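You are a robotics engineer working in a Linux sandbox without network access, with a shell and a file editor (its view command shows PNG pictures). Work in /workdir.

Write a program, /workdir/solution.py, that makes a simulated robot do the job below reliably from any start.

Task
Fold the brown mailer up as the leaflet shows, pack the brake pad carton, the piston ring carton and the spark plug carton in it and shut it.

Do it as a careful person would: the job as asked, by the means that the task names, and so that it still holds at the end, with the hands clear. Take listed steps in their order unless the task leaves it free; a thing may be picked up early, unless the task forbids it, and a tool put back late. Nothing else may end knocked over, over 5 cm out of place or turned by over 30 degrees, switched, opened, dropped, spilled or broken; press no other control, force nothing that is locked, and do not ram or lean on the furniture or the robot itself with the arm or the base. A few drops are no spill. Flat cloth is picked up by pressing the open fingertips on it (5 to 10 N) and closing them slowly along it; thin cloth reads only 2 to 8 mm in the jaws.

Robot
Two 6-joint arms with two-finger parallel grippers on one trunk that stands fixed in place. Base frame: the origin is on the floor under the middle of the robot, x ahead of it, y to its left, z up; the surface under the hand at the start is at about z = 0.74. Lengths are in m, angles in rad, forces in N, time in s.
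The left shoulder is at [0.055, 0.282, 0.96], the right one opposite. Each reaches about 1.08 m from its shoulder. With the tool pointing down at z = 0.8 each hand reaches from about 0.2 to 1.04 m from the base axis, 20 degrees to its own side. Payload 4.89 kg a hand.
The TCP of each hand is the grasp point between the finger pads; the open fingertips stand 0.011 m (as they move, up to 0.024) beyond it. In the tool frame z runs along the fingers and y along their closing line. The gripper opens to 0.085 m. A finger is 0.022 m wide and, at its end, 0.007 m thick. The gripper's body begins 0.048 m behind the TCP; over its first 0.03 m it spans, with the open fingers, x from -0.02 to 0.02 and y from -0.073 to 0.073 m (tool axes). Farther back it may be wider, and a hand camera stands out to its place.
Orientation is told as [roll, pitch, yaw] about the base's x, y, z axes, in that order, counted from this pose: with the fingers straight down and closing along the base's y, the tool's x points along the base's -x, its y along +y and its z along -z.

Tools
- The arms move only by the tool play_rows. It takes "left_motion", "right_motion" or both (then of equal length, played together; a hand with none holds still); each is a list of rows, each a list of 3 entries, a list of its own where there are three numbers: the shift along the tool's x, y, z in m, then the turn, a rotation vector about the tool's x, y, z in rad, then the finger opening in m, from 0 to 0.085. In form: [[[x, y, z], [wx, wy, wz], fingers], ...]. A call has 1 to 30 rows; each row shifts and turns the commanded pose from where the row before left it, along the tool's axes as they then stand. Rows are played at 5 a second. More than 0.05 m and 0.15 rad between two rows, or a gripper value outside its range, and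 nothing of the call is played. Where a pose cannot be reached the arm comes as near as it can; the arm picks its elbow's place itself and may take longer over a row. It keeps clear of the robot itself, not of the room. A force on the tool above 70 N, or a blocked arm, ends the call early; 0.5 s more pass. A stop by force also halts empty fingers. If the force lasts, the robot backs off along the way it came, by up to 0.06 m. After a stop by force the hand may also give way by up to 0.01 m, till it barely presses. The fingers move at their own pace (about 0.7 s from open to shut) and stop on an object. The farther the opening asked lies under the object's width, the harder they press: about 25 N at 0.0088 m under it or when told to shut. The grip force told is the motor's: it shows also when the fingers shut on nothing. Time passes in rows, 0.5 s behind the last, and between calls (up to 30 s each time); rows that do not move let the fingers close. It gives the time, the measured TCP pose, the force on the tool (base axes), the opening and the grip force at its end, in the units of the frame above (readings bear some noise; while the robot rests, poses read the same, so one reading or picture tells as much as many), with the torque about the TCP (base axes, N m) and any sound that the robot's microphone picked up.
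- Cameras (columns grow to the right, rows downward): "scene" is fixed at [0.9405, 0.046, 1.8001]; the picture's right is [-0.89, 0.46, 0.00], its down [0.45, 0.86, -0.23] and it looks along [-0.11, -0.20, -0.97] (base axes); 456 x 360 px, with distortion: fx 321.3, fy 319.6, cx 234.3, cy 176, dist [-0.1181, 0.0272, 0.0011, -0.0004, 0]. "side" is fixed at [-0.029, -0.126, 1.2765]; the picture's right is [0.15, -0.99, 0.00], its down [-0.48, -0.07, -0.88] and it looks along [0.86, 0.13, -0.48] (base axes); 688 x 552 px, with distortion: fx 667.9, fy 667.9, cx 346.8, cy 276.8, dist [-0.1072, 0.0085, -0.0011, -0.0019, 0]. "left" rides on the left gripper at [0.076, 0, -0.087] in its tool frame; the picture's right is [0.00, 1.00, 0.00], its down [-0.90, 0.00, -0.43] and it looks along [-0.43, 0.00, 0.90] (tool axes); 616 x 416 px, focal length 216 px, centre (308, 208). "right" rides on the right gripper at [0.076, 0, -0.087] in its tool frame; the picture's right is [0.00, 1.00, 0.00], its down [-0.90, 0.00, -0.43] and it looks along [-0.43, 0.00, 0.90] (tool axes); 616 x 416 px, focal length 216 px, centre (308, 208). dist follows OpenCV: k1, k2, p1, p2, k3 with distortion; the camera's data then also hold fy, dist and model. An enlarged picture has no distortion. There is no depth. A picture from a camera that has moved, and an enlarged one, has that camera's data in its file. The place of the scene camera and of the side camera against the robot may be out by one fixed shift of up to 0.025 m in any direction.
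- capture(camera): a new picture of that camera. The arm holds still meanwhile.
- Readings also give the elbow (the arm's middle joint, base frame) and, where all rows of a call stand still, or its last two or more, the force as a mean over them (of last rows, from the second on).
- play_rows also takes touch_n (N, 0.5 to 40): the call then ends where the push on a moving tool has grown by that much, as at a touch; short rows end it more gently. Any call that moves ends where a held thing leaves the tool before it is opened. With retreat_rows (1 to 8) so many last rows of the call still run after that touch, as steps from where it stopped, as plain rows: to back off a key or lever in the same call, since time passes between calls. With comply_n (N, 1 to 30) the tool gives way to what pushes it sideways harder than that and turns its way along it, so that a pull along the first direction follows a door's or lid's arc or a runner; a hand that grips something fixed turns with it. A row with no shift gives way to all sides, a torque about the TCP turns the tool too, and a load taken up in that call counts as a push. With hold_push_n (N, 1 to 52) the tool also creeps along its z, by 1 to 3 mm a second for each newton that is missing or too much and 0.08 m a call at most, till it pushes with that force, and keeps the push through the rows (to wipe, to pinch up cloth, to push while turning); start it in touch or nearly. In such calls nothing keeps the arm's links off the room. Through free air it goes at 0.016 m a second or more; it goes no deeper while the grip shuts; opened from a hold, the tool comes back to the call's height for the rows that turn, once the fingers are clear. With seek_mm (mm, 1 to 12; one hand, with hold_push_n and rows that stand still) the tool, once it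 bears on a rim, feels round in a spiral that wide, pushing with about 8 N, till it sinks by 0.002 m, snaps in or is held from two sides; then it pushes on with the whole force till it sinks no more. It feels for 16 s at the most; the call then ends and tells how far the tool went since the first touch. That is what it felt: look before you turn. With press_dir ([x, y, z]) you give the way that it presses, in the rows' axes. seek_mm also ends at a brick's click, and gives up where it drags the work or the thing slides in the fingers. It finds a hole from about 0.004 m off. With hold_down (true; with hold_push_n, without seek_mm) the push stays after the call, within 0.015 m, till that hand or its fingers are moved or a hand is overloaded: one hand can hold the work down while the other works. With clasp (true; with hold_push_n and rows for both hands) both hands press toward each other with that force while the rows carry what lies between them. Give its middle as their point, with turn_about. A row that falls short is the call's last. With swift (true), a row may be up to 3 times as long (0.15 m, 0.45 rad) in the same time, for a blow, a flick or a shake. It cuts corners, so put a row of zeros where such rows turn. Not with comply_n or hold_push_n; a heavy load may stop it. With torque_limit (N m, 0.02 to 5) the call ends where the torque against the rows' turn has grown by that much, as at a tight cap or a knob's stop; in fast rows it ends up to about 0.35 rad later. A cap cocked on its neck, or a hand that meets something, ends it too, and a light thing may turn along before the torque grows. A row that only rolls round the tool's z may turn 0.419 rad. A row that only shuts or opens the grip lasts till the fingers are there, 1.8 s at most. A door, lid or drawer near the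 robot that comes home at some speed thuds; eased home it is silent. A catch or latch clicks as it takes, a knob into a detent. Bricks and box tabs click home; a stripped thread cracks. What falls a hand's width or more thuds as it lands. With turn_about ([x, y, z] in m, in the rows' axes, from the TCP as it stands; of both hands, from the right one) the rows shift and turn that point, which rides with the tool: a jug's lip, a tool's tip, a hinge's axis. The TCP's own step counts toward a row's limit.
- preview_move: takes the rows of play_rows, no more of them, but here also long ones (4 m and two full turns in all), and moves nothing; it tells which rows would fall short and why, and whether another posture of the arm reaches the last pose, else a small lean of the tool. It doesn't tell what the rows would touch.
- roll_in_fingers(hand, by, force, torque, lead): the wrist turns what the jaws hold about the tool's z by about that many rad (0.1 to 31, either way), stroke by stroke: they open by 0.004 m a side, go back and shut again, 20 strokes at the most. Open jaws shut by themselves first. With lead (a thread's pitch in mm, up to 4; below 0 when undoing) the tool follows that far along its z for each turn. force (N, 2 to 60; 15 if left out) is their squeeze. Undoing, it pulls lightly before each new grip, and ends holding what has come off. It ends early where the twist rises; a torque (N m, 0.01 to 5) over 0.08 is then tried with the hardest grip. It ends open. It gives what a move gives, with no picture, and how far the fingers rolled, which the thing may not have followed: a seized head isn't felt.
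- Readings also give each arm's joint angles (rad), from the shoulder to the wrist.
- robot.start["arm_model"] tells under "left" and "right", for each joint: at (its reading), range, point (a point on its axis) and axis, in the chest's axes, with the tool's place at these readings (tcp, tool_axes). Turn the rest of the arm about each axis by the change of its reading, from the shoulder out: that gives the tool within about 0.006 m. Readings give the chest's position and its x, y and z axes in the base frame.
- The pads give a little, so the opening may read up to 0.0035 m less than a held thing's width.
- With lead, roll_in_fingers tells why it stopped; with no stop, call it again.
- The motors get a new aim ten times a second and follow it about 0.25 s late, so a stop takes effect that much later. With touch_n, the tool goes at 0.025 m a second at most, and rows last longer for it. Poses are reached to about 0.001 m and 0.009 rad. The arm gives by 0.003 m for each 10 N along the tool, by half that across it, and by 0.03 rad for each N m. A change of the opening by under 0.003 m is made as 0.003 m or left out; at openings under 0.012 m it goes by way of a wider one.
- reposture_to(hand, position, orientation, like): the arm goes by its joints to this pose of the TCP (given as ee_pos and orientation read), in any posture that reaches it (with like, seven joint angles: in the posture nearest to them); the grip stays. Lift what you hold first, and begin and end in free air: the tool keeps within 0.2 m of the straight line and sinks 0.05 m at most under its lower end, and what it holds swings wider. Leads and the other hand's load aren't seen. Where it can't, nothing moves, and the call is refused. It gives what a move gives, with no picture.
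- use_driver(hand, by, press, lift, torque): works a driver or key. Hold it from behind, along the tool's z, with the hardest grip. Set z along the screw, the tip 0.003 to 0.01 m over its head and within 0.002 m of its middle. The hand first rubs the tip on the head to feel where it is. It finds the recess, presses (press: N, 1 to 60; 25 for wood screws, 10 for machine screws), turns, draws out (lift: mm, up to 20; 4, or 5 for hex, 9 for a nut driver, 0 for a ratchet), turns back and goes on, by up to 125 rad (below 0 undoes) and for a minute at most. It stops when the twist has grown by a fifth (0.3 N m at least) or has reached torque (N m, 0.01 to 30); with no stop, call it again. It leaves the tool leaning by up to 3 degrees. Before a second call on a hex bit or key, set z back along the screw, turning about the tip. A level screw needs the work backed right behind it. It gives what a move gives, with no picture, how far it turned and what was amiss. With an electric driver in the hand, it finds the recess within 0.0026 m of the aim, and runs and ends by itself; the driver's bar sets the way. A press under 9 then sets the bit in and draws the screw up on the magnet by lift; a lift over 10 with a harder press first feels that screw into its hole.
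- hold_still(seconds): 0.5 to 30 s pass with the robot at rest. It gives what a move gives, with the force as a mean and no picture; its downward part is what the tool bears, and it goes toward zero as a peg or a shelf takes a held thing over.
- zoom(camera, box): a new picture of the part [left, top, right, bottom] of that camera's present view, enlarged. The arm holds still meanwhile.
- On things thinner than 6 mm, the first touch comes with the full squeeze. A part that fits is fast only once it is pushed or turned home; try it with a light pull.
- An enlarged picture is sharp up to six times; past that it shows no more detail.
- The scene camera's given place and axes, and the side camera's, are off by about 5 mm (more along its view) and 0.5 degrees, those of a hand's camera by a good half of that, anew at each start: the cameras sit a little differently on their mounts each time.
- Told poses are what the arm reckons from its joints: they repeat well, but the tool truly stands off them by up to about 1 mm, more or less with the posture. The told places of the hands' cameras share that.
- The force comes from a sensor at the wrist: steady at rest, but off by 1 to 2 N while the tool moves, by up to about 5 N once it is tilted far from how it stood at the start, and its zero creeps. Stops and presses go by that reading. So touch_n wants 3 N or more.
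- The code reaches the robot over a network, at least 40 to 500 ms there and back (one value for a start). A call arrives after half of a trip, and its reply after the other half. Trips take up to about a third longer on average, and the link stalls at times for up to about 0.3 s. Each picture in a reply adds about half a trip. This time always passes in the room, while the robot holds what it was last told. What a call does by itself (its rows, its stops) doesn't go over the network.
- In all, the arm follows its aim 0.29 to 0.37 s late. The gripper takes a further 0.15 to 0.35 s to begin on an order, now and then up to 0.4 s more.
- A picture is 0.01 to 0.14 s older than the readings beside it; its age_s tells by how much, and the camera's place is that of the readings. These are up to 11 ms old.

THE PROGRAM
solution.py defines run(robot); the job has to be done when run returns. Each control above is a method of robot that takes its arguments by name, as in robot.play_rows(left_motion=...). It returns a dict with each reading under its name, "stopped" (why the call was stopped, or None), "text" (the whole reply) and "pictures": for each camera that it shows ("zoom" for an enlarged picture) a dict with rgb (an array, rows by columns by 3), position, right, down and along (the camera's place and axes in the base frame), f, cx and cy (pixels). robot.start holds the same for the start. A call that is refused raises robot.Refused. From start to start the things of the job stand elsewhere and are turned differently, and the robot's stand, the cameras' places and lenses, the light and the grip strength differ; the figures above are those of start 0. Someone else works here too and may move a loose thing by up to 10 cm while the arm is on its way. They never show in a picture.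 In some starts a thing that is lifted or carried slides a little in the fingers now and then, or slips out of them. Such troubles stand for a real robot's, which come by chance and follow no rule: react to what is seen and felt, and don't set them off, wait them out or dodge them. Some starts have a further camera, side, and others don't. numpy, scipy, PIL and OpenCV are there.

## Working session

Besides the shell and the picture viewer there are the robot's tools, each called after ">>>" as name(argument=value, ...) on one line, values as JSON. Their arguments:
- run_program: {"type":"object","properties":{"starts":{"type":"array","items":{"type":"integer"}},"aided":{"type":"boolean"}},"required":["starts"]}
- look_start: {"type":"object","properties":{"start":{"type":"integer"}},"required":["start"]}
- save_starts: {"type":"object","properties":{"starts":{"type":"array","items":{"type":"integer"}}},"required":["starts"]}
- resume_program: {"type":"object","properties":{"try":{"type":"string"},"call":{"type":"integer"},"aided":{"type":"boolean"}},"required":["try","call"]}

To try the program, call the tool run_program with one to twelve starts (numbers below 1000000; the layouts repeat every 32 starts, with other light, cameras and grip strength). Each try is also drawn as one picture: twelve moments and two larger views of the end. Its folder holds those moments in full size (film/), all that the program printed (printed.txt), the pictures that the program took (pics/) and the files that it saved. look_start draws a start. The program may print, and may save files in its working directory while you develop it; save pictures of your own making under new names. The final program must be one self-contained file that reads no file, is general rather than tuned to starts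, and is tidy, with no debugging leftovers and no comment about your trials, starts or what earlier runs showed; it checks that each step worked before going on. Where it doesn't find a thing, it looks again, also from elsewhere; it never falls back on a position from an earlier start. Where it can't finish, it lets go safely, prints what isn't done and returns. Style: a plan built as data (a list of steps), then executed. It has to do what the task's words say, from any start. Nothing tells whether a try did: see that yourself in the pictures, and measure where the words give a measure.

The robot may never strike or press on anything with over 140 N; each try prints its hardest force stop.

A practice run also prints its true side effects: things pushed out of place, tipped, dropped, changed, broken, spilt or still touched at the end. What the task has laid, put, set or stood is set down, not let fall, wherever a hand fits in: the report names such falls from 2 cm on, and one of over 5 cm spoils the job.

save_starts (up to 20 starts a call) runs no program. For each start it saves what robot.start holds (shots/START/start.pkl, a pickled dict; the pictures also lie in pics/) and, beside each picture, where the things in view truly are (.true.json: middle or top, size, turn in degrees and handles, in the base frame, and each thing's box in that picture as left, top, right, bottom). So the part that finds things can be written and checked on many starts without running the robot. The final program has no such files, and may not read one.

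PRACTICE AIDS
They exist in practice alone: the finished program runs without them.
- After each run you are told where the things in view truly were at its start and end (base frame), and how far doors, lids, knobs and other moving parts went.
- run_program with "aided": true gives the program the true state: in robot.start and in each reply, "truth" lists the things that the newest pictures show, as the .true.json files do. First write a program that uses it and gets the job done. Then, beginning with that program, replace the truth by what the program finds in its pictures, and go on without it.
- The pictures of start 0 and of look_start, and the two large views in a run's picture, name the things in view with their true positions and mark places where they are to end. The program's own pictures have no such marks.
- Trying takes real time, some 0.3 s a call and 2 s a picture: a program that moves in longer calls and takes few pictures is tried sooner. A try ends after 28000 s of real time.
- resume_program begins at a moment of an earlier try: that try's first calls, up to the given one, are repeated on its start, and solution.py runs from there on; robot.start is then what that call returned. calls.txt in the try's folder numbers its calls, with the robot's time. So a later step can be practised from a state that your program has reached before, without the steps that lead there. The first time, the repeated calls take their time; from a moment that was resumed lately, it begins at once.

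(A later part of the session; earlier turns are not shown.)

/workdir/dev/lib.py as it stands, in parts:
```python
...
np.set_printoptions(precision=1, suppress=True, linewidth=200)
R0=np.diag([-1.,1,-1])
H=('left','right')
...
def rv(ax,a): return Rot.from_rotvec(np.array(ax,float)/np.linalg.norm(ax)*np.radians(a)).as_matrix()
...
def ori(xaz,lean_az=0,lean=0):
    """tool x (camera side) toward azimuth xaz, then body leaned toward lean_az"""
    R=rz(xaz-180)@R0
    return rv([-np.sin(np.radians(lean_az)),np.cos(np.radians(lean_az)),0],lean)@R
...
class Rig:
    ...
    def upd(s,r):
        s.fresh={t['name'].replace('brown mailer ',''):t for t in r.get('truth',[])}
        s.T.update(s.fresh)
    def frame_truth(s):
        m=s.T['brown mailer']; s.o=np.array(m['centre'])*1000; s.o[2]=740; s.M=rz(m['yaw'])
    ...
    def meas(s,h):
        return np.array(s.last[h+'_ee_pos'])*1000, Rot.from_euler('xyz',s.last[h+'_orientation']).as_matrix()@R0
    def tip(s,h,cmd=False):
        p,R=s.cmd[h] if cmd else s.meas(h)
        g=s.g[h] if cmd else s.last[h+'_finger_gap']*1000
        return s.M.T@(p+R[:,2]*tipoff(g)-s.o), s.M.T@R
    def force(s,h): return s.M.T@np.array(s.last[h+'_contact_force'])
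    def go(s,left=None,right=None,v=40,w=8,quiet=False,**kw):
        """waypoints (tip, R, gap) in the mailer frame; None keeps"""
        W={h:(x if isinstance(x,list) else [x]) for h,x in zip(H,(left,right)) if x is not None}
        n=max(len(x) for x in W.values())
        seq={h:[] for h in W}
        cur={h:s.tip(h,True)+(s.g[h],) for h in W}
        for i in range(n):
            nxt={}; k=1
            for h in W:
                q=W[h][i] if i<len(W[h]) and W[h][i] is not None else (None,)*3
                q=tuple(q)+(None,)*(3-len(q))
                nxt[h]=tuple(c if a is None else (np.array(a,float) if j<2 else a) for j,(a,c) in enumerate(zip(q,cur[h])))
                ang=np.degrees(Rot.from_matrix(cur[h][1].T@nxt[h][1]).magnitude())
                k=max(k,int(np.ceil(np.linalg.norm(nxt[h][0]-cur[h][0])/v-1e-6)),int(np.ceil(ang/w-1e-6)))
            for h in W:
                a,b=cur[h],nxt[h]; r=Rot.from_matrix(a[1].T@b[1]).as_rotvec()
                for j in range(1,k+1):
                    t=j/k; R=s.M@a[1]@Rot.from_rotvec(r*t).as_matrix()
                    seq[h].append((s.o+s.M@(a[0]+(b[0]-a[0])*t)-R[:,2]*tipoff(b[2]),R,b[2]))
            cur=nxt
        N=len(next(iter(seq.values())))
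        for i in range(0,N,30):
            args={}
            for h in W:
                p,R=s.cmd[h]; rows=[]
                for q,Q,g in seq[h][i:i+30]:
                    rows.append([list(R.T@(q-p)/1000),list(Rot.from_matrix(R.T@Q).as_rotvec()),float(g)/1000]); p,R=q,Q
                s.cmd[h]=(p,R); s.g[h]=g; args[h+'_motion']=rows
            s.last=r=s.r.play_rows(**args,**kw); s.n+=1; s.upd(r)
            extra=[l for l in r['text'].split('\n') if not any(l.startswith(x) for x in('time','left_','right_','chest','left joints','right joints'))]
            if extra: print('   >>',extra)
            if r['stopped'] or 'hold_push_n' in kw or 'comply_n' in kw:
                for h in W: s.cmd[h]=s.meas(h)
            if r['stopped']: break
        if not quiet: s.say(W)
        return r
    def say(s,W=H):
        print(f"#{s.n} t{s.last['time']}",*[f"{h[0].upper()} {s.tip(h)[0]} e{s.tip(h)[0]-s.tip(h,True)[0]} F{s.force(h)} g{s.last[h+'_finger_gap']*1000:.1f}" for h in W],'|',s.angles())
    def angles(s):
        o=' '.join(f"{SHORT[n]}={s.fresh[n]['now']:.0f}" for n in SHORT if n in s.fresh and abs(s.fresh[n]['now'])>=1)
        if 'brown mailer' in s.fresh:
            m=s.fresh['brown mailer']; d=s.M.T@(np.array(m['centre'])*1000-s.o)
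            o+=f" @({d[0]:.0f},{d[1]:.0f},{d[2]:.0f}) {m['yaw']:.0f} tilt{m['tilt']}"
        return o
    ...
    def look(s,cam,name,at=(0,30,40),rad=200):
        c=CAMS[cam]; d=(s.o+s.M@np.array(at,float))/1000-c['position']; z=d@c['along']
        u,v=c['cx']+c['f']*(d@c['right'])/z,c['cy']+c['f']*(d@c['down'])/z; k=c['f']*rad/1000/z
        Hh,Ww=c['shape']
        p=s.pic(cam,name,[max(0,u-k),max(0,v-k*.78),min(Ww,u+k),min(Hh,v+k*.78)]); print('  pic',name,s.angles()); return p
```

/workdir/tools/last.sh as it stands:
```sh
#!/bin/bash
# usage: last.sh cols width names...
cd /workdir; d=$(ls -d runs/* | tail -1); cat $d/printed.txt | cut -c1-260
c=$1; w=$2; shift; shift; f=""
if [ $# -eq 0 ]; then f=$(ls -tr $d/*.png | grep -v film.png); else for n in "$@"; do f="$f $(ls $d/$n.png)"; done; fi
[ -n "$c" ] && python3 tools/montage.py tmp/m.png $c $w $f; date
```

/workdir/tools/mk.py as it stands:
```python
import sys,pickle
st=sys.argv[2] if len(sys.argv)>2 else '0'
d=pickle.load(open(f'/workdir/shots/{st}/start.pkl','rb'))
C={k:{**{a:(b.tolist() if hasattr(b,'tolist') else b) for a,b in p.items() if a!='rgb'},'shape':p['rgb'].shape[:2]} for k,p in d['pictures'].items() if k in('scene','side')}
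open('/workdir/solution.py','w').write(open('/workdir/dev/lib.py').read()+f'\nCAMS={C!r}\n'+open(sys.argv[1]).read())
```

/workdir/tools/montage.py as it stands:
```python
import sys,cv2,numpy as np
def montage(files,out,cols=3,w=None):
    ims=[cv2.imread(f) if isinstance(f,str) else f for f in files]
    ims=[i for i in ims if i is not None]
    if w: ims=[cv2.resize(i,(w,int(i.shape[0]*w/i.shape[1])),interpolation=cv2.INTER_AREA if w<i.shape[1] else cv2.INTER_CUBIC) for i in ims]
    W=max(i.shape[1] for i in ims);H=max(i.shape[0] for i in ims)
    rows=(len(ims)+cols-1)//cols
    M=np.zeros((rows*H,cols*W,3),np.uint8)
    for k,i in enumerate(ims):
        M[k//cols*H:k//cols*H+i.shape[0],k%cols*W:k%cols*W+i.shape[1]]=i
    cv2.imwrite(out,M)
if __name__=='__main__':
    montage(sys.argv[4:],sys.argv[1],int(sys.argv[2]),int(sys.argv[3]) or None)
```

View /workdir/tmp/m.png

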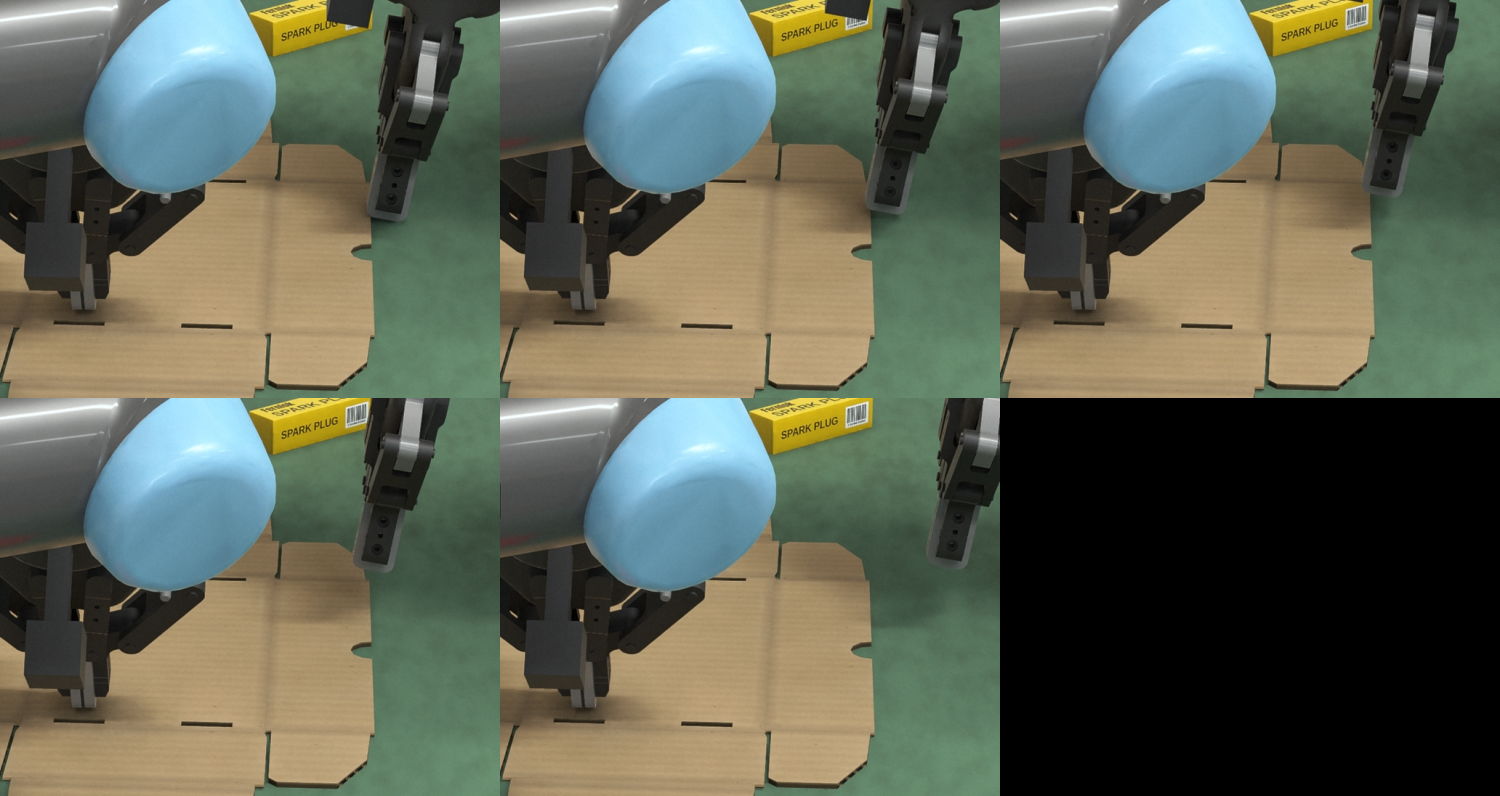

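```bash
cd /workdir && python3 - <<'E'
s=open('dev/lib.py').read()
s=s.replace("R0=np.diag","""def print(*a):
    open('log.txt','a').write(' '.join(str(x) for x in a)+'\\n')
R0=np.diag""",1)
s=s.replace("""            args={}
""","""            args={}; st={h:s.cmd[h] for h in W}
""")
s=s.replace("""                for h in W: s.cmd[h]=s.meas(h)
""","""                for h in W:
                    m=s.meas(h)
                    if r['stopped']:
                        P=[st[h]]+[q[:2] for q in seq[h][i:i+30]]; best=None
                        for a,b in zip(P,P[1:]):
                            d=b[0]-a[0]; t=np.clip((m[0]-a[0])@d/max(d@d,1e-9),0,1); q=a[0]+t*d
                            Q=a[1]@Rot.from_rotvec(Rot.from_matrix(a[1].T@b[1]).as_rotvec()*t).as_matrix()
                            e=np.linalg.norm(q-m[0])+50*Rot.from_matrix(Q.T@m[1]).magnitude()
                            if best is None or e<best[0]: best=(e,q,Q)
                        s.cmd[h]=best[1:] if best[0]<3 else m
                    else: s.cmd[h]=m
""")
s=s.replace("print('   >>',extra)","print('   >>',[e[:150] for e in extra])")
open('dev/lib.py','w').write(s)
E
sed -i 's/cat $d\/printed.txt/cat $d\/log.txt/' tools/last.sh
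cat > dev/e2.py <<'E'
def run(robot):
    g=Rig(robot); g.frame_truth()
    RL=ori(180,180,10); RR=ori(0,-90,10); G=40
    off=rv([1,0,0],10)@np.array([0,G/2,0])   # tip centre from the lower pad's inner corner
    g.go(left=([-70,40,120],RL,0),right=(off+[60,-125,120],RR,G))
    g.go(left=([-70,40,15],RL,0),right=(off+[60,-125,10],RR,G))
    g.go(left=[([-70,40,0],RL,0),None,None],v=3)
    g.go(right=(off+[60,-125,-5],),v=1,touch_n=3)
    z=(g.tip('right',True)[0]-off)[2]+0.3; print('z',z)
    g.go(right=[(off+[60,-117,z],),None,None],v=3)
    for y in (-114,-113,-112):
        g.go(right=[(off+[60,y,z],),None,None],v=1)
    def arc(a,r): a=np.radians(a); return (off+[60,-59-r*np.cos(a),z+r*np.sin(a)],)
    for a,r in ((5,53),(15,52.5),(30,51),(35,45),(50,42),(70,42),(90,42)):
        g.go(right=[arc(a,r),None,None],v=3)
        if a in (5,15,35,90): g.look('side',f'a{a}',(0,-60,30),130)
    g.go(right=[arc(60,42),None,None],v=5)
    g.look('side',f'b',(0,-60,30),130)
    for a in (100,110,120):
        g.go(right=[arc(90,42),arc(a,42),None,None],v=5)
        g.look('side',f'c{a}',(0,-60,30),130)
        g.go(right=[arc(90,42),arc(a-45,42),None,None],v=5)
        g.look('side',f'd{a}',(0,-60,30),130)
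    robot.hold_still(seconds=10)
    g.look('side',f'e',(0,-60,30),130)
    robot.hold_still(seconds=20)
    g.look('side',f'e2',(0,-60,30),130)
    g.say()
E
python3 tools/mk.py dev/e2.py 13
```

```text
(no output)
```

>>> run_program(starts=[13], aided=true)

```text
start 13: the program ran to its end; ended at 84 s after 37 calls; force stops 0; side effects: mailer is still touched; picture: runs/006_start13/film.png
truly, at the start (base frame, m): brown mailer middle [0.77, -0.047, 0.741], turned -45.0 degrees; brake pad carton middle [0.56, 0.174, 0.751], turned -88.0 degrees; brown mailer inside top [0.773, -0.044, 0.743], turned -45.0 degrees; piston ring carton middle [0.737, 0.234, 0.749], turned 24.0 degrees; spark plug carton middle [0.96, -0.347, 0.752], turned -93.0 degrees; brown mailer right front ear middle [0.796, -0.192, 0.741], turned to -0.0 degrees (shut 90.0, open 0.0); brown mailer front wall middle [0.71, -0.107, 0.741], turned to 0.0 degrees (shut 90.0, open 0.0); brown mailer left inner wall middle [0.64, 0.084, 0.741], turned to 0.0 degrees (shut 90.0, open 0.0); brown mailer left wall top middle [0.661, 0.063, 0.741], turned to 0.0 degrees (shut 90.0, open 0.0); brown mailer left back ear middle [0.745, 0.098, 0.741], turned to 0.0 degrees (shut 90.0, open 0.0); brown mailer left outer wall middle [0.682, 0.042, 0.741], turned to -0.0 degrees (shut 90.0, open 0.0); brown mailer left front ear middle [0.625, -0.021, 0.741], turned to -0.0 degrees (shut 90.0, open 0.0); brown mailer right outer wall middle [0.859, -0.135, 0.741], turned to -0.0 degrees (shut 90.0, open 0.0); brown mailer left lid wing middle [0.817, 0.149, 0.741], turned to 0.0 degrees (shut 90.0, open 0.0); brown mailer right wall top middle [0.88, -0.157, 0.741], turned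 to 0.0 degrees (shut 90.0, open 0.0); brown mailer right inner wall middle [0.9, -0.177, 0.741], turned to 0.0 degrees (shut 90.0, open 0.0)
truly, at the end (base frame, m): brown mailer middle [0.77, -0.047, 0.741], turned -45.0 degrees; brake pad carton middle [0.56, 0.174, 0.751], turned -88.0 degrees; brown mailer inside top [0.773, -0.044, 0.743], turned -45.0 degrees; piston ring carton middle [0.737, 0.234, 0.749], turned 24.0 degrees; spark plug carton middle [0.96, -0.347, 0.752], turned -93.0 degrees; brown mailer left back ear middle [0.745, 0.098, 0.742], turned to 0.0 degrees (shut 90.0, open 0.0); brown mailer left outer wall middle [0.682, 0.042, 0.741], turned to 0.0 degrees (shut 90.0, open 0.0); brown mailer back wall middle [0.831, 0.014, 0.741], turned to 0.0 degrees (shut 90.0, open 0.0); brown mailer front wall middle [0.71, -0.107, 0.742], turned to -0.0 degrees (shut 90.0, open 0.0); brown mailer left wall top middle [0.661, 0.063, 0.742], turned to -0.0 degrees (shut 90.0, open 0.0); brown mailer right front ear middle [0.796, -0.192, 0.742], turned to -0.0 degrees (shut 90.0, open 0.0); brown mailer right outer wall middle [0.859, -0.135, 0.742], turned to -0.0 degrees (shut 90.0, open 0.0); brown mailer left inner wall middle [0.64, 0.084, 0.742], turned to -0.0 degrees (shut 90.0, open 0.0); brown mailer right wall top middle [0.88, -0.157, 0.742], turned to -0.0 degrees (shut 90.0, open 0.0); brown mailer left front ear middle [0.625, -0.021, 0.741], turned to 0.0 degrees (shut 90.0, open 0.0); brown mailer left lid wing middle [0.817, 0.149, 0.741], turned to 0.0 degrees (shut 90.0, open 0.0)
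truly, parts that move: brown mailer right front ear turns from 90 (shut) to 0 (open) degrees: -0 at the start, -0 to -0 on the way, -0 at the end; brown mailer front wall turns from 90 (shut) to 0 (open) degrees: 0 at the start, 0 to 0 on the way, -0 at the end; brown mailer left inner wall turns from 90 (shut) to 0 (open) degrees: 0 at the start, 0 to 0 on the way, -0 at the end; brown mailer left wall top turns from 90 (shut) to 0 (open) degrees: 0 at the start, 0 to 0 on the way, -0 at the end; brown mailer left back ear turns from 90 (shut) to 0 (open) degrees: 0 at the start, 0 to 0 on the way, 0 at the end; brown mailer left outer wall turns from 90 (shut) to 0 (open) degrees: -0 at the start, -0 to -0 on the way, 0 at the end; brown mailer left front ear turns from 90 (shut) to 0 (open) degrees: -0 at the start, -0 to -0 on the way, 0 at the end; brown mailer right outer wall turns from 90 (shut) to 0 (open) degrees: -0 at the start, -0 to -0 on the way, -0 at the end
```

```bash
cd /workdir && tools/last.sh 4 400 a5 a15 a35 a90 b c120 d120 e2
```

```text
#1 t4.3 L [-70.1  40.7 119.8] e[-0.1  0.7 -0.2] F[-0.8  0.5  0.3] g0.0 R [  59.6 -104.7  123.8] e[-0.4  0.6  0.3] F[ 1.4 -0.8  0.8] g40.4 |  @(0,0,1) -45 tilt0
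#2 t5.7 L [-69.9  40.9  15.2] e[0.1 0.9 0.2] F[-0.6  0.1  0.4] g0.0 R [  59.6 -105.4   13.1] e[-0.4 -0.1 -0.4] F[ 0.8 -0.6  0.4] g40.4 |  @(0,0,1) -45 tilt0
#3 t7.8 L [-70.   40.8   4.7] e[0.  0.8 4.7] F[-3.  -0.4 10.1] g0.0 |  @(0,0,1) -45 tilt0
   >> ["stopped in row 11 (right hand): the force on the tool changed by as much as was asked; the commanded pose now lies on the row's line, as far along as "]
#4 t10.6 R [  59.4 -106.     5.1] e[-0.6 -0.7  0.1] F[ 1.  -0.3  0.3] g40.4 |  @(0,0,1) -45 tilt0
z 1.8567082062965008
#5 t12.4 R [ 60.1 -98.2   5.4] e[ 0.1 -0.9  0.1] F[ 1.3 -0.8 -0.3] g40.4 |  @(0,0,1) -45 tilt0
#6 t14.1 R [ 59.7 -94.7   5.3] e[-0.3 -0.4 -0. ] F[ 1.2 -0.6  0. ] g40.4 |  @(0,0,1) -45 tilt0
#7 t15.4 R [ 59.7 -93.9   5.2] e[-0.3 -0.6 -0.1] F[ 1.8 -1.1  0.2] g40.4 |  @(0,0,1) -45 tilt0
#8 t16.8 R [ 59.7 -92.8   5.3] e[-0.3 -0.5 -0. ] F[1.2 0.1 0.4] g40.4 |  @(0,0,1) -45 tilt0
#9 t18.4 R [ 59.6 -92.7   9.8] e[-0.4 -0.6 -0.2] F[ 1.8 -0.5 -0.3] g40.4 |  @(0,0,1) -45 tilt0
  pic a5  @(0,0,1) -45 tilt0
#11 t20.6 R [ 60.4 -90.7  18.4] e[ 0.4 -0.7 -0.5] F[ 0.9 -0.4  0. ] g40.4 |  @(0,0,1) -45 tilt0
  pic a15  @(0,0,1) -45 tilt0
#13 t23.0 R [ 59.4 -83.2  30.4] e[-0.6  0.2 -0.4] F[ 1.8 -0.7 -0.5] g40.4 |  @(0,0,1) -45 tilt0
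#14 t24.8 R [ 60.1 -76.1  30.6] e[ 0.1  0.1 -0.6] F[ 1.5 -1.5 -0.1] g40.4 |  @(0,0,1) -45 tilt0
  pic a35  @(0,0,1) -45 tilt0
#16 t27.0 R [ 60.4 -66.6  36.5] e[ 0.4 -0.3 -1. ] F[ 1.  -0.4 -0.5] g40.4 |  @(0,0,1) -45 tilt0
#17 t29.1 R [ 60.2 -54.   44.4] e[ 0.2 -0.3 -0.4] F[ 1.5 -0.8 -0.4] g40.4 |  @(0,0,1) -45 tilt0
#18 t31.2 R [ 60.4 -39.6  47. ] e[ 0.4 -0.3 -0.3] F[ 1.1 -0.3  0.2] g40.4 |  @(0,0,1) -45 tilt0
  pic a90  @(0,0,1) -45 tilt0
#20 t33.6 R [ 59.5 -60.8  41.1] e[-0.5 -0.5 -0.6] F[ 1.6 -0.5 -0.1] g40.4 |  @(0,0,1) -45 tilt0
  pic b  @(0,0,1) -45 tilt0
#22 t36.5 R [ 59.4 -33.   46.1] e[-0.6 -1.  -0.6] F[ 1.4 -0.1  0.3] g40.4 |  @(0,0,1) -45 tilt0
  pic c100  @(0,0,1) -45 tilt0
#24 t39.5 R [ 60.4 -63.9  39.6] e[ 0.4 -0.6 -0.1] F[ 1.3 -0.1  0.1] g40.4 |  @(0,0,1) -45 tilt0
  pic d100  @(0,0,1) -45 tilt0
#26 t42.7 R [ 59.9 -25.3  43.9] e[-0.1 -0.4 -0.9] F[ 1.3 -1.   0.2] g40.4 |  @(0,0,1) -45 tilt0
  pic c110  @(0,0,1) -45 tilt0
#28 t45.6 R [ 59.6 -57.1  42.9] e[-0.4 -0.  -0.5] F[ 1.3 -0.6 -0.3] g40.4 |  @(0,0,1) -45 tilt0
  pic d110  @(0,0,1) -45 tilt0
#30 t48.8 R [ 59.9 -19.   41.8] e[-0.1 -0.7  0.1] F[ 1.4 -0.8  0.6] g40.4 |  @(0,0,1) -45 tilt0
  pic c120  @(0,0,1) -45 tilt0
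#32 t51.8 R [ 59.8 -50.9  45.6] e[-0.2 -0.8 -0.3] F[0.9 0.4 0.8] g40.4 |  @(0,0,1) -45 tilt0
  pic d120  @(0,0,1) -45 tilt0
  pic e  @(0,0,1) -45 tilt0
  pic e2  @(0,0,1) -45 tilt0
#35 t51.8 L [-70.   40.8   5.1] e[0.  0.8 5.1] F[-0.8  0.6  1.5] g0.0 R [ 59.8 -50.9  45.6] e[-0.2 -0.8 -0.3] F[0.9 0.4 0.8] g40.4 |  @(0,0,1) -45 tilt0
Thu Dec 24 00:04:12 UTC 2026
```

View /workdir/tmp/m.png

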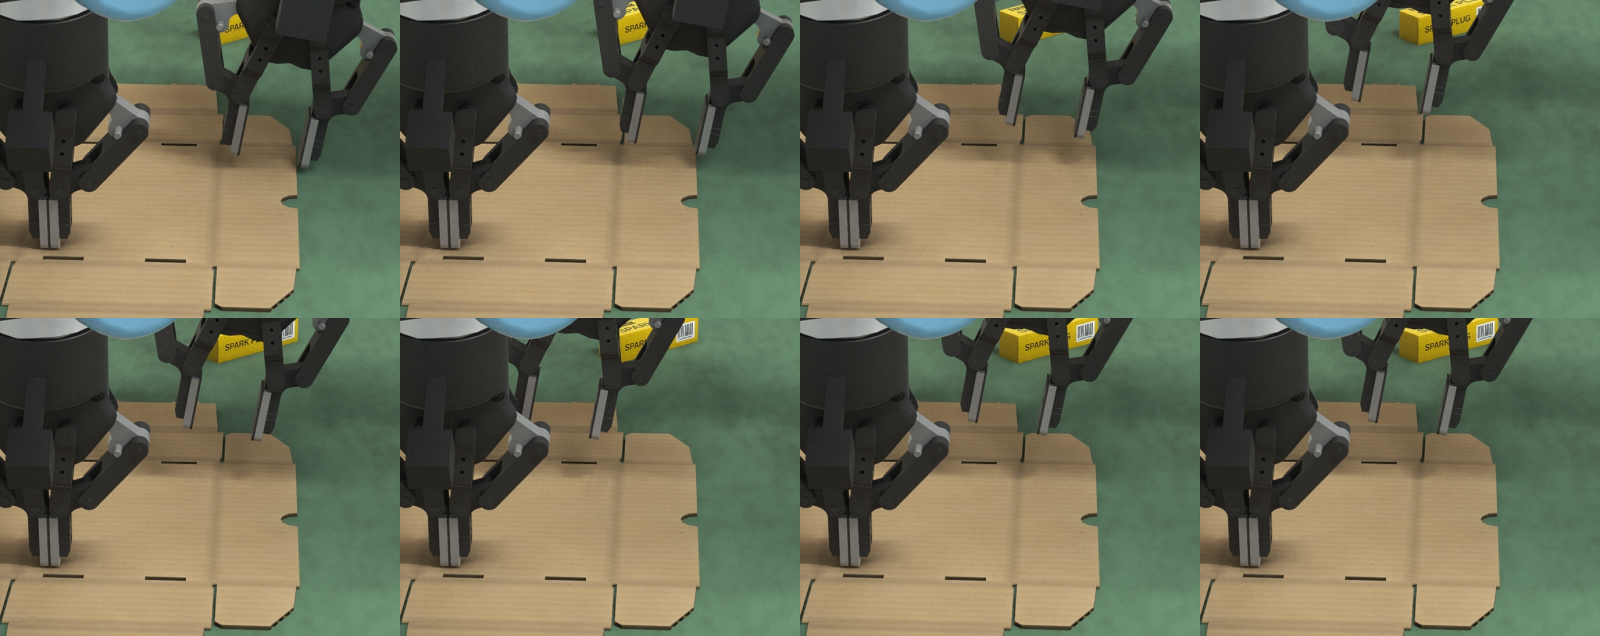

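```bash
cd /workdir && cat >> dev/lib.py <<'E'
    def hold(s,h,n=15):
        return s.go(**{h:[None]*6},hold_push_n=n,hold_down=True)
    def wait(s,t):
        s.last=s.r.hold_still(seconds=t); s.n+=1; s.upd(s.last); s.say()
E
sed -i 's/if not quiet: s.say(W)/if not quiet: s.say()/' dev/lib.py
python3 - <<'E'
s=open('/workdir/dev/lib.py').read()
a=s.index("    def say");b=s.index("    def angles")
s=s[:a]+'''    def say(s,W=H):
        f=lambda v,k=1:','.join(f'{x:.{k}f}' for x in v)
        print(f"#{s.n} t{s.last['time']:.0f}",*[f"{h[0].upper()} {f(s.tip(h)[0])} F {f(s.force(h),0)} g{s.last[h+'_finger_gap']*1000:.0f}"+(' ERR'+f(s.tip(h)[0]-s.tip(h,True)[0],0) if np.linalg.norm(s.tip(h)[0]-s.tip(h,True)[0])>2.5 else '') for h in W],'|',s.angles())
'''+s[b:]
open('/workdir/dev/lib.py','w').write(s)
E
cat > dev/e2.py <<'E'
def run(robot):
    g=Rig(robot); g.frame_truth()
    RL=ori(180,180,10); RR=ori(0,-90,10); G=40
    off=rv([1,0,0],10)@np.array([0,G/2,0])   # tip centre from the lower pad's inner corner
    g.go(left=([-70,40,120],RL,0),right=(off+[60,-125,120],RR,G))
    g.go(left=([-70,40,8],RL,0),right=(off+[60,-120,6],RR,G))
    g.hold('left',25)
    g.go(right=(off+[60,-120,-5],),v=1,touch_n=3)
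    z=(g.tip('right',True)[0]-off)[2]+0.0; print('z',z)
    g.go(right=[(off+[60,-105,z],)],v=.7,touch_n=3)
    y=(g.tip('right',True)[0]-off)[1]; print('y',y)
    for d in (1,2):
        g.go(right=[(off+[60,y+d,z],),None,None],v=1)
    def arc(a,r): a=np.radians(a); return (off+[60,y+54.5-r*np.cos(a),z+r*np.sin(a)],)
    for a,r in ((5,52.5),(15,52),(30,51),(35,45),(50,42),(70,42),(90,42)):
        g.go(right=[arc(a,r),None,None],v=3)
        if a in (5,15,35,90): g.look('side',f'a{a}',(0,-60,30),130)
    g.go(right=[arc(60,42),None,None],v=5)
    g.look('side',f'b',(0,-60,30),130)
    for a in (100,110,120):
        g.go(right=[arc(90,42),arc(a,42),None,None],v=5)
        if a==120: g.look('side',f'c{a}',(0,-60,30),130)
        g.go(right=[arc(90,42),arc(a-45,42),None,None],v=5)
    g.look('side',f'd{a}',(0,-60,30),130)
    g.wait(10); g.wait(20)
    g.look('side',f'e2',(0,-60,30),130)
E
python3 tools/mk.py dev/e2.py 13
```

```text
(no output)
```

>>> run_program(starts=[13], aided=true)

```text
start 13: the program ran to its end; ended at 82 s after 31 calls; force stops 0; side effects: mailer is still touched; picture: runs/007_start13/film.png
truly, at the start (base frame, m): brown mailer middle [0.77, -0.047, 0.741], turned -45.0 degrees; brake pad carton middle [0.56, 0.174, 0.751], turned -88.0 degrees; brown mailer inside top [0.773, -0.044, 0.743], turned -45.0 degrees; piston ring carton middle [0.737, 0.234, 0.749], turned 24.0 degrees; spark plug carton middle [0.96, -0.347, 0.752], turned -93.0 degrees; brown mailer right front ear middle [0.796, -0.192, 0.741], turned to -0.0 degrees (shut 90.0, open 0.0); brown mailer front wall middle [0.71, -0.107, 0.741], turned to 0.0 degrees (shut 90.0, open 0.0); brown mailer left inner wall middle [0.64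, 0.084, 0.741], turned to 0.0 degrees (shut 90.0, open 0.0); brown mailer left wall top middle [0.661, 0.063, 0.741], turned to 0.0 degrees (shut 90.0, open 0.0); brown mailer left back ear middle [0.745, 0.098, 0.741], turned to 0.0 degrees (shut 90.0, open 0.0); brown mailer left outer wall middle [0.682, 0.042, 0.741], turned to -0.0 degrees (shut 90.0, open 0.0); brown mailer left front ear middle [0.625, -0.021, 0.741], turned to -0.0 degrees (shut 90.0, open 0.0); brown mailer right outer wall middle [0.859, -0.135, 0.741], turned to -0.0 degrees (shut 90.0, open 0.0); brown mailer left lid wing middle [0.817, 0.149, 0.741], turned to 0.0 degrees (shut 90.0, open 0.0); brown mailer right wall top middle [0.88, -0.157, 0.741], turned to 0.0 degrees (shut 90.0, open 0.0); brown mailer right inner wall middle [0.9, -0.177, 0.741], turned to 0.0 degrees (shut 90.0, open 0.0)
truly, at the end (base frame, m): brown mailer middle [0.772, -0.048, 0.741], turned -45.0 degrees; brake pad carton middle [0.56, 0.174, 0.751], turned -88.0 degrees; brown mailer inside top [0.775, -0.046, 0.743], turned -45.0 degrees; piston ring carton middle [0.737, 0.234, 0.749], turned 24.0 degrees; spark plug carton middle [0.96, -0.347, 0.752], turned -93.0 degrees; brown mailer left back ear middle [0.747, 0.097, 0.742], turned to 0.1 degrees (shut 90.0, open 0.0); brown mailer left outer wall middle [0.684, 0.04, 0.742], turned to 0.1 degrees (shut 90.0, open 0.0); brown mailer back wall middle [0.833, 0.012, 0.741], turned to 0.0 degrees (shut 90.0, open 0.0); brown mailer front wall middle [0.712, -0.109, 0.742], turned to 0.0 degrees (shut 90.0, open 0.0); brown mailer left wall top middle [0.663, 0.061, 0.742], turned to -0.0 degrees (shut 90.0, open 0.0); brown mailer right front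 ear middle [0.798, -0.194, 0.742], turned to -0.0 degrees (shut 90.0, open 0.0); brown mailer right outer wall middle [0.86, -0.137, 0.742], turned to 0.0 degrees (shut 90.0, open 0.0); brown mailer left inner wall middle [0.642, 0.082, 0.742], turned to -0.0 degrees (shut 90.0, open 0.0); brown mailer right wall top middle [0.882, -0.158, 0.742], turned to -0.0 degrees (shut 90.0, open 0.0); brown mailer left front ear middle [0.627, -0.022, 0.742], turned to 0.0 degrees (shut 90.0, open 0.0); brown mailer left lid wing middle [0.819, 0.148, 0.742], turned to 0.0 degrees (shut 90.0, open 0.0)
truly, parts that move: brown mailer right front ear turns from 90 (shut) to 0 (open) degrees: -0 at the start, -0 to -0 on the way, -0 at the end; brown mailer front wall turns from 90 (shut) to 0 (open) degrees: 0 at the start, 0 to 0 on the way, 0 at the end; brown mailer left inner wall turns from 90 (shut) to 0 (open) degrees: 0 at the start, 0 to 0 on the way, -0 at the end; brown mailer left wall top turns from 90 (shut) to 0 (open) degrees: 0 at the start, 0 to 0 on the way, -0 at the end; brown mailer left back ear turns from 90 (shut) to 0 (open) degrees: 0 at the start, 0 to 0.1 on the way, 0.1 at the end; brown mailer left outer wall turns from 90 (shut) to 0 (open) degrees: -0 at the start, -0 to 0.1 on the way, 0.1 at the end; brown mailer left front ear turns from 90 (shut) to 0 (open) degrees: -0 at the start, -0 to -0 on the way, 0 at the end; brown mailer right outer wall turns from 90 (shut) to 0 (open) degrees: -0 at the start, -0 to -0 on the way, 0 at the end
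```

```bash
cd /workdir && tools/last.sh 4 400 a5 a15 a35 a90 b c120 d120 e2
```

```text
#1 t4 L -69.8,40.5,120.3 F -0,0,0 g0 R 59.2,-104.8,123.8 F 1,-0,1 g40 |  @(0,0,1) -45 tilt0
#2 t6 L -69.7,41.0,8.1 F -1,0,1 g0 R 59.2,-99.9,9.2 F 1,-0,0 g40 |  @(0,0,1) -45 tilt0
#3 t8 L -68.2,41.1,4.5 F -10,-2,25 g0 R 59.4,-100.4,9.9 F 1,-1,0 g40 |  @(1,1,1) -45 tilt0
   >> ["stopped in row 8 (right hand): the force on the tool changed by as much as was asked; the commanded pose now lies on the row's line, as far along as t"]
#4 t10 L -68.1,41.1,4.5 F -9,-2,25 g0 R 59.3,-100.5,5.1 F 2,-1,1 g40 |  @(1,0,1) -45 tilt0
z 1.6567082062965235
   >> ["stopped in row 8 (right hand): the force on the tool changed by as much as was asked; the commanded pose now lies on the row's line, as far along as t"]
#5 t12 L -67.8,41.2,4.5 F -9,-2,24 g0 R 59.9,-96.4,5.5 F 1,-1,0 g40 |  @(1,0,1) -45 tilt0
y -116.05430982088691
#6 t14 L -67.7,41.3,4.5 F -8,-2,24 g0 R 59.6,-94.9,5.2 F 1,-1,1 g40 |  @(2,1,1) -45 tilt0
#7 t16 L -67.6,41.3,4.5 F -8,-2,24 g0 R 60.2,-94.4,5.1 F 0,-1,1 g40 |  @(2,1,1) -45 tilt0
#8 t17 L -67.6,41.3,4.5 F -7,1,24 g0 R 60.3,-93.5,8.6 F 1,-1,0 g40 |  @(2,1,1) -45 tilt0
  pic a5  @(2,1,1) -45 tilt0
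#10 t20 L -67.5,41.3,4.5 F -7,0,24 g0 R 59.9,-91.0,17.8 F 2,-1,-1 g40 |  @(2,1,1) -45 tilt0
  pic a15  @(2,1,1) -45 tilt0
#12 t22 L -67.5,41.3,4.5 F -6,0,24 g0 R 60.0,-85.9,30.2 F 2,-1,-0 g40 |  @(2,1,1) -45 tilt0
#13 t24 L -67.6,41.2,4.6 F -6,1,24 g0 R 59.7,-78.9,30.6 F 1,-1,0 g40 |  @(2,1,1) -45 tilt0
  pic a35  @(2,1,1) -45 tilt0
#15 t26 L -67.6,41.2,4.6 F -6,1,24 g0 R 59.5,-68.6,36.2 F 2,-1,0 g40 |  @(2,1,1) -45 tilt0
#16 t28 L -67.6,41.2,4.6 F -6,1,24 g0 R 60.4,-56.1,43.6 F 1,-1,0 g40 |  @(2,1,1) -45 tilt0
#17 t30 L -67.4,41.2,4.6 F -6,1,24 g0 R 59.5,-42.1,46.2 F 1,0,0 g40 |  @(2,1,1) -45 tilt0
  pic a90  @(2,1,1) -45 tilt0
#19 t32 L -67.4,41.2,4.6 F -5,0,24 g0 R 59.8,-62.0,40.8 F 2,-0,0 g40 |  @(2,1,1) -45 tilt0
  pic b  @(2,1,1) -45 tilt0
#21 t35 L -67.4,41.2,4.6 F -5,0,24 g0 R 59.5,-34.8,45.5 F 1,-1,-1 g40 |  @(2,1,1) -45 tilt0
#22 t38 L -67.2,41.2,4.6 F -5,0,24 g0 R 59.7,-66.1,38.7 F 1,-1,-1 g40 |  @(2,1,1) -45 tilt0
#23 t41 L -67.2,41.2,4.6 F -5,0,24 g0 R 59.9,-27.5,43.8 F 1,-1,-0 g40 |  @(2,1,1) -45 tilt0
#24 t44 L -67.2,41.2,4.6 F -5,1,24 g0 R 59.8,-59.0,42.2 F 2,-0,1 g40 |  @(2,1,1) -45 tilt0
#25 t47 L -67.2,41.1,4.6 F -5,1,24 g0 R 60.2,-20.5,40.9 F 1,0,-0 g40 |  @(2,1,1) -45 tilt0
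  pic c120  @(2,1,1) -45 tilt0
#27 t50 L -67.1,41.2,4.6 F -4,0,24 g0 R 59.7,-52.9,45.2 F 1,-0,0 g40 |  @(2,1,1) -45 tilt0
  pic d120  @(2,1,1) -45 tilt0
#29 t61 L -67.0,41.1,4.6 F -4,0,23 g0 R 59.7,-52.9,45.2 F 1,-0,0 g40 |  @(2,1,1) -45 tilt0
#30 t81 L -66.8,41.2,4.6 F -3,0,24 g0 R 59.7,-52.9,45.2 F 1,0,0 g40 |  @(2,1,1) -45 tilt0
  pic e2  @(2,1,1) -45 tilt0
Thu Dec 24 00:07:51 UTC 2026
```

View /workdir/tmp/m.png

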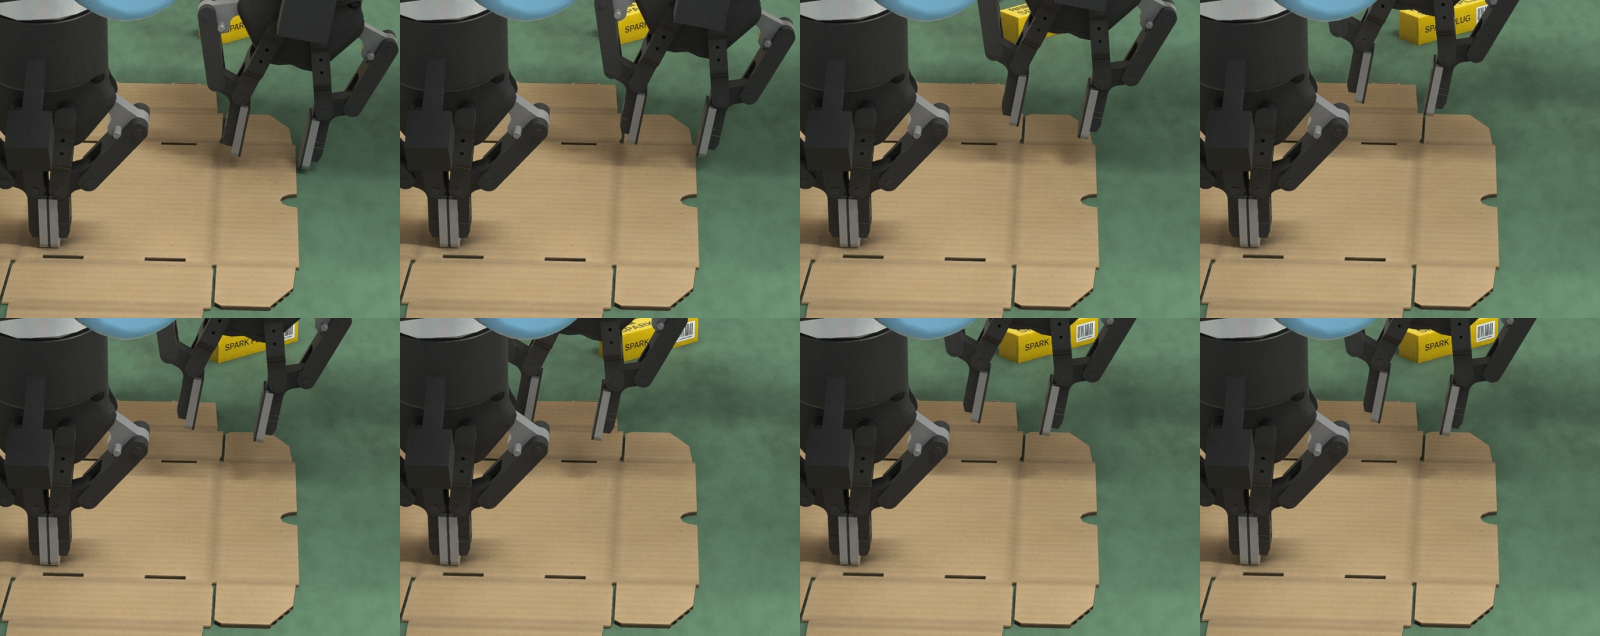

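```bash
cd /workdir && python3 - <<'E'
s=open('dev/e2.py').read()
a=s.index("    g.go(right=[(off+[60,-105,z],)]");b=s.index("    def arc")
s=s[:a]+'''    z+=.3
    for y in np.arange(-113,-104,1.):
        g.go(right=[(off+[60,y,z],),None,None],v=2)
        if g.force('right')[1]<-6: break
    y-=2
'''+s[b:]
open('dev/e2.py','w').write(s)
E
python3 tools/mk.py dev/e2.py 13
```

```text
(no output)
```

>>> run_program(starts=[13], aided=true)

```text
start 13: the program ran to its end; ended at 88 s after 37 calls; force stops 0; side effects: mailer is still touched; picture: runs/008_start13/film.png
truly, at the start (base frame, m): brown mailer middle [0.77, -0.047, 0.741], turned -45.0 degrees; brake pad carton middle [0.56, 0.174, 0.751], turned -88.0 degrees; brown mailer inside top [0.773, -0.044, 0.743], turned -45.0 degrees; piston ring carton middle [0.737, 0.234, 0.749], turned 24.0 degrees; spark plug carton middle [0.96, -0.347, 0.752], turned -93.0 degrees; brown mailer right front ear middle [0.796, -0.192, 0.741], turned to -0.0 degrees (shut 90.0, open 0.0); brown mailer front wall middle [0.71, -0.107, 0.741], turned to 0.0 degrees (shut 90.0, open 0.0); brown mailer left inner wall middle [0.64, 0.084, 0.741], turned to 0.0 degrees (shut 90.0, open 0.0); brown mailer left wall top middle [0.661, 0.063, 0.741], turned to 0.0 degrees (shut 90.0, open 0.0); brown mailer left back ear middle [0.745, 0.098, 0.741], turned to 0.0 degrees (shut 90.0, open 0.0); brown mailer left outer wall middle [0.682, 0.042, 0.741], turned to -0.0 degrees (shut 90.0, open 0.0); brown mailer left front ear middle [0.625, -0.021, 0.741], turned to -0.0 degrees (shut 90.0, open 0.0); brown mailer right outer wall middle [0.859, -0.135, 0.741], turned to -0.0 degrees (shut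 90.0, open 0.0); brown mailer left lid wing middle [0.817, 0.149, 0.741], turned to 0.0 degrees (shut 90.0, open 0.0); brown mailer right wall top middle [0.88, -0.157, 0.741], turned to 0.0 degrees (shut 90.0, open 0.0); brown mailer right inner wall middle [0.9, -0.177, 0.741], turned to 0.0 degrees (shut 90.0, open 0.0)
truly, at the end (base frame, m): brown mailer middle [0.774, -0.048, 0.741], turned -44.0 degrees; brake pad carton middle [0.56, 0.174, 0.751], turned -88.0 degrees; brown mailer inside top [0.777, -0.045, 0.743], turned -44.0 degrees; piston ring carton middle [0.737, 0.234, 0.749], turned 24.0 degrees; spark plug carton middle [0.96, -0.347, 0.752], turned -93.0 degrees; brown mailer left back ear middle [0.747, 0.097, 0.742], turned to 0.1 degrees (shut 90.0, open 0.0); brown mailer left outer wall middle [0.685, 0.039, 0.742], turned to 0.1 degrees (shut 90.0, open 0.0); brown mailer back wall middle [0.834, 0.014, 0.741], turned to 0.1 degrees (shut 90.0, open 0.0); brown mailer front wall middle [0.715, -0.109, 0.742], turned to 0.8 degrees (shut 90.0, open 0.0); brown mailer left wall top middle [0.663, 0.06, 0.742], turned to -0.0 degrees (shut 90.0, open 0.0); brown mailer right front ear middle [0.802, -0.193, 0.742], turned to -0.0 degrees (shut 90.0, open 0.0); brown mailer right outer wall middle [0.864, -0.135, 0.742], turned to 0.0 degrees (shut 90.0, open 0.0); brown mailer left inner wall middle [0.642, 0.081, 0.742], turned to -0.0 degrees (shut 90.0, open 0.0); brown mailer right wall top middle [0.885, -0.156, 0.742], turned to 0.0 degrees (shut 90.0, open 0.0); brown mailer left front ear middle [0.629, -0.024, 0.742], turned to 0.0 degrees (shut 90.0, open 0.0); brown mailer left lid wing middle [0.818, 0.149, 0.742], turned to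 0.0 degrees (shut 90.0, open 0.0)
truly, parts that move: brown mailer right front ear turns from 90 (shut) to 0 (open) degrees: -0 at the start, -0 to -0 on the way, -0 at the end; brown mailer front wall turns from 90 (shut) to 0 (open) degrees: 0 at the start, 0 to 0.9 on the way, 0.8 at the end; brown mailer left inner wall turns from 90 (shut) to 0 (open) degrees: 0 at the start, 0 to 0 on the way, -0 at the end; brown mailer left wall top turns from 90 (shut) to 0 (open) degrees: 0 at the start, 0 to 0 on the way, -0 at the end; brown mailer left back ear turns from 90 (shut) to 0 (open) degrees: 0 at the start, 0 to 0.1 on the way, 0.1 at the end; brown mailer left outer wall turns from 90 (shut) to 0 (open) degrees: -0 at the start, -0 to 0.1 on the way, 0.1 at the end; brown mailer left front ear turns from 90 (shut) to 0 (open) degrees: -0 at the start, -0 to -0 on the way, 0 at the end; brown mailer right outer wall turns from 90 (shut) to 0 (open) degrees: -0 at the start, -0 to 0.1 on the way, 0 at the end
```

```bash
cd /workdir && tools/last.sh 4 400 a5 a15 a35 a90 b c120 d120 e2
```

```text
#1 t4 L -69.6,40.3,119.8 F -1,0,0 g0 R 59.6,-105.0,124.1 F 1,-1,0 g40 |  @(0,0,1) -45 tilt0
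#2 t6 L -69.8,40.7,8.2 F -0,0,0 g0 R 60.1,-100.1,9.8 F 1,-0,-0 g40 |  @(0,0,1) -45 tilt0
#3 t7 L -68.4,41.1,4.5 F -9,-2,24 g0 R 59.7,-101.0,10.3 F 1,-1,-0 g40 |  @(1,1,1) -45 tilt0
   >> ["stopped in row 7 (right hand): the force on the tool changed by as much as was asked; the commanded pose now lies on the row's line, as far along as t"]
#4 t10 L -68.2,41.1,4.5 F -9,-2,25 g0 R 59.3,-100.9,5.2 F 2,-0,2 g40 |  @(2,1,1) -45 tilt0
z 1.7567082062964325
#5 t11 L -68.2,41.1,4.5 F -8,-2,25 g0 R 59.9,-93.7,5.4 F 2,-0,-0 g40 |  @(2,1,1) -45 tilt0
#6 t13 L -68.0,41.2,4.3 F -10,-0,24 g0 R 59.2,-93.1,5.8 F 1,-1,0 g40 |  @(2,1,1) -45 tilt0
#7 t14 L -67.9,41.1,4.4 F -9,-0,25 g0 R 59.8,-92.3,5.4 F 1,-0,0 g40 |  @(2,1,1) -45 tilt0
#8 t16 L -67.8,41.3,4.6 F -9,-0,25 g0 R 59.4,-90.6,5.1 F 2,-2,0 g40 |  @(2,1,1) -45 tilt0
#9 t17 L -67.5,41.3,4.7 F -6,0,24 g0 R 59.8,-90.2,5.8 F 2,-2,-1 g40 |  @(2,1,1) -45 tilt0
#10 t18 L -67.4,41.3,4.7 F -6,0,24 g0 R 60.5,-89.7,5.2 F 3,-4,0 g41 |  @(3,1,1) -45 tilt0
#11 t20 L -67.4,41.4,4.7 F -6,1,24 g0 R 60.7,-89.1,5.7 F 4,-5,-1 g41 |  @(3,1,1) -45 tilt0
#12 t21 L -67.4,41.4,4.7 F -6,0,24 g0 R 60.6,-88.9,5.4 F 5,-6,0 g41 ERR1,-3,-0 |  @(3,1,1) -45 tilt0
#13 t22 L -67.3,41.6,4.7 F -6,1,24 g0 R 61.0,-88.1,5.6 F 6,-7,-1 g42 ERR1,-3,0 |  @(3,3,1) -44 tilt0
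#14 t24 L -67.1,41.6,4.6 F -5,0,24 g0 R 59.1,-84.9,9.7 F 1,-1,-0 g40 |  @(3,3,1) -44 tilt0
  pic a5  @(3,3,1) -44 tilt0
#16 t26 L -67.1,41.6,4.6 F -5,1,24 g0 R 59.8,-83.2,19.0 F 1,-1,-0 g40 |  @(3,3,1) -44 tilt0
  pic a15  @(3,3,1) -44 tilt0
#18 t28 L -67.0,41.6,4.6 F -5,1,24 g0 R 59.0,-77.3,30.9 F 1,-0,-0 g40 |  @(3,3,1) -44 tilt0
#19 t30 L -67.0,41.6,4.6 F -5,1,24 g0 R 59.3,-70.2,31.2 F 2,-0,0 g40 |  @(3,3,1) -44 tilt0
  pic a35  @(3,3,1) -44 tilt0
#21 t32 L -67.0,41.6,4.6 F -5,1,24 g0 R 59.8,-60.5,37.4 F 2,-1,0 g40 |  @(3,3,1) -44 tilt0
#22 t35 L -66.9,41.5,4.6 F -5,1,24 g0 R 59.5,-48.0,44.6 F 2,-0,0 g40 |  @(3,3,1) -44 tilt0
#23 t37 L -66.9,41.5,4.6 F -5,1,24 g0 R 59.9,-34.1,47.5 F 1,-1,0 g40 |  @(3,3,1) -44 tilt0
  pic a90  @(3,3,1) -44 tilt0
#25 t39 L -66.9,41.6,4.6 F -4,1,24 g0 R 59.3,-54.2,41.6 F 1,-0,1 g40 |  @(4,2,1) -44 tilt0
  pic b  @(4,2,1) -44 tilt0
#27 t42 L -66.8,41.5,4.6 F -4,1,24 g0 R 59.8,-26.5,46.6 F 1,-0,-0 g40 |  @(4,2,1) -44 tilt0
#28 t45 L -66.8,41.5,4.6 F -4,1,24 g0 R 59.8,-57.9,40.4 F 2,0,0 g40 |  @(4,2,1) -44 tilt0
#29 t48 L -66.7,41.5,4.6 F -4,1,24 g0 R 59.3,-18.8,44.8 F 2,-1,-0 g40 |  @(4,2,1) -44 tilt0
#30 t50 L -66.7,41.5,4.6 F -4,1,24 g0 R 59.7,-51.0,43.5 F 1,-0,-0 g40 |  @(4,2,1) -44 tilt0
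#31 t53 L -66.6,41.5,4.6 F -4,1,24 g0 R 59.8,-12.7,41.8 F 1,-0,0 g40 |  @(4,2,1) -44 tilt0
  pic c120  @(4,2,1) -44 tilt0
#33 t56 L -66.6,41.5,4.6 F -4,1,24 g0 R 59.1,-44.6,46.0 F 1,0,0 g40 |  @(4,2,1) -44 tilt0
  pic d120  @(4,2,1) -44 tilt0
#35 t67 L -66.5,41.5,4.6 F -3,1,24 g0 R 59.1,-44.6,46.0 F 1,-0,0 g40 |  @(4,2,1) -44 tilt0
#36 t88 L -66.4,41.8,4.5 F -3,1,24 g0 R 59.1,-44.6,46.0 F 1,0,0 g40 |  @(4,2,1) -44 tilt0
  pic e2  @(4,2,1) -44 tilt0
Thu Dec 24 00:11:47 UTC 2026
```

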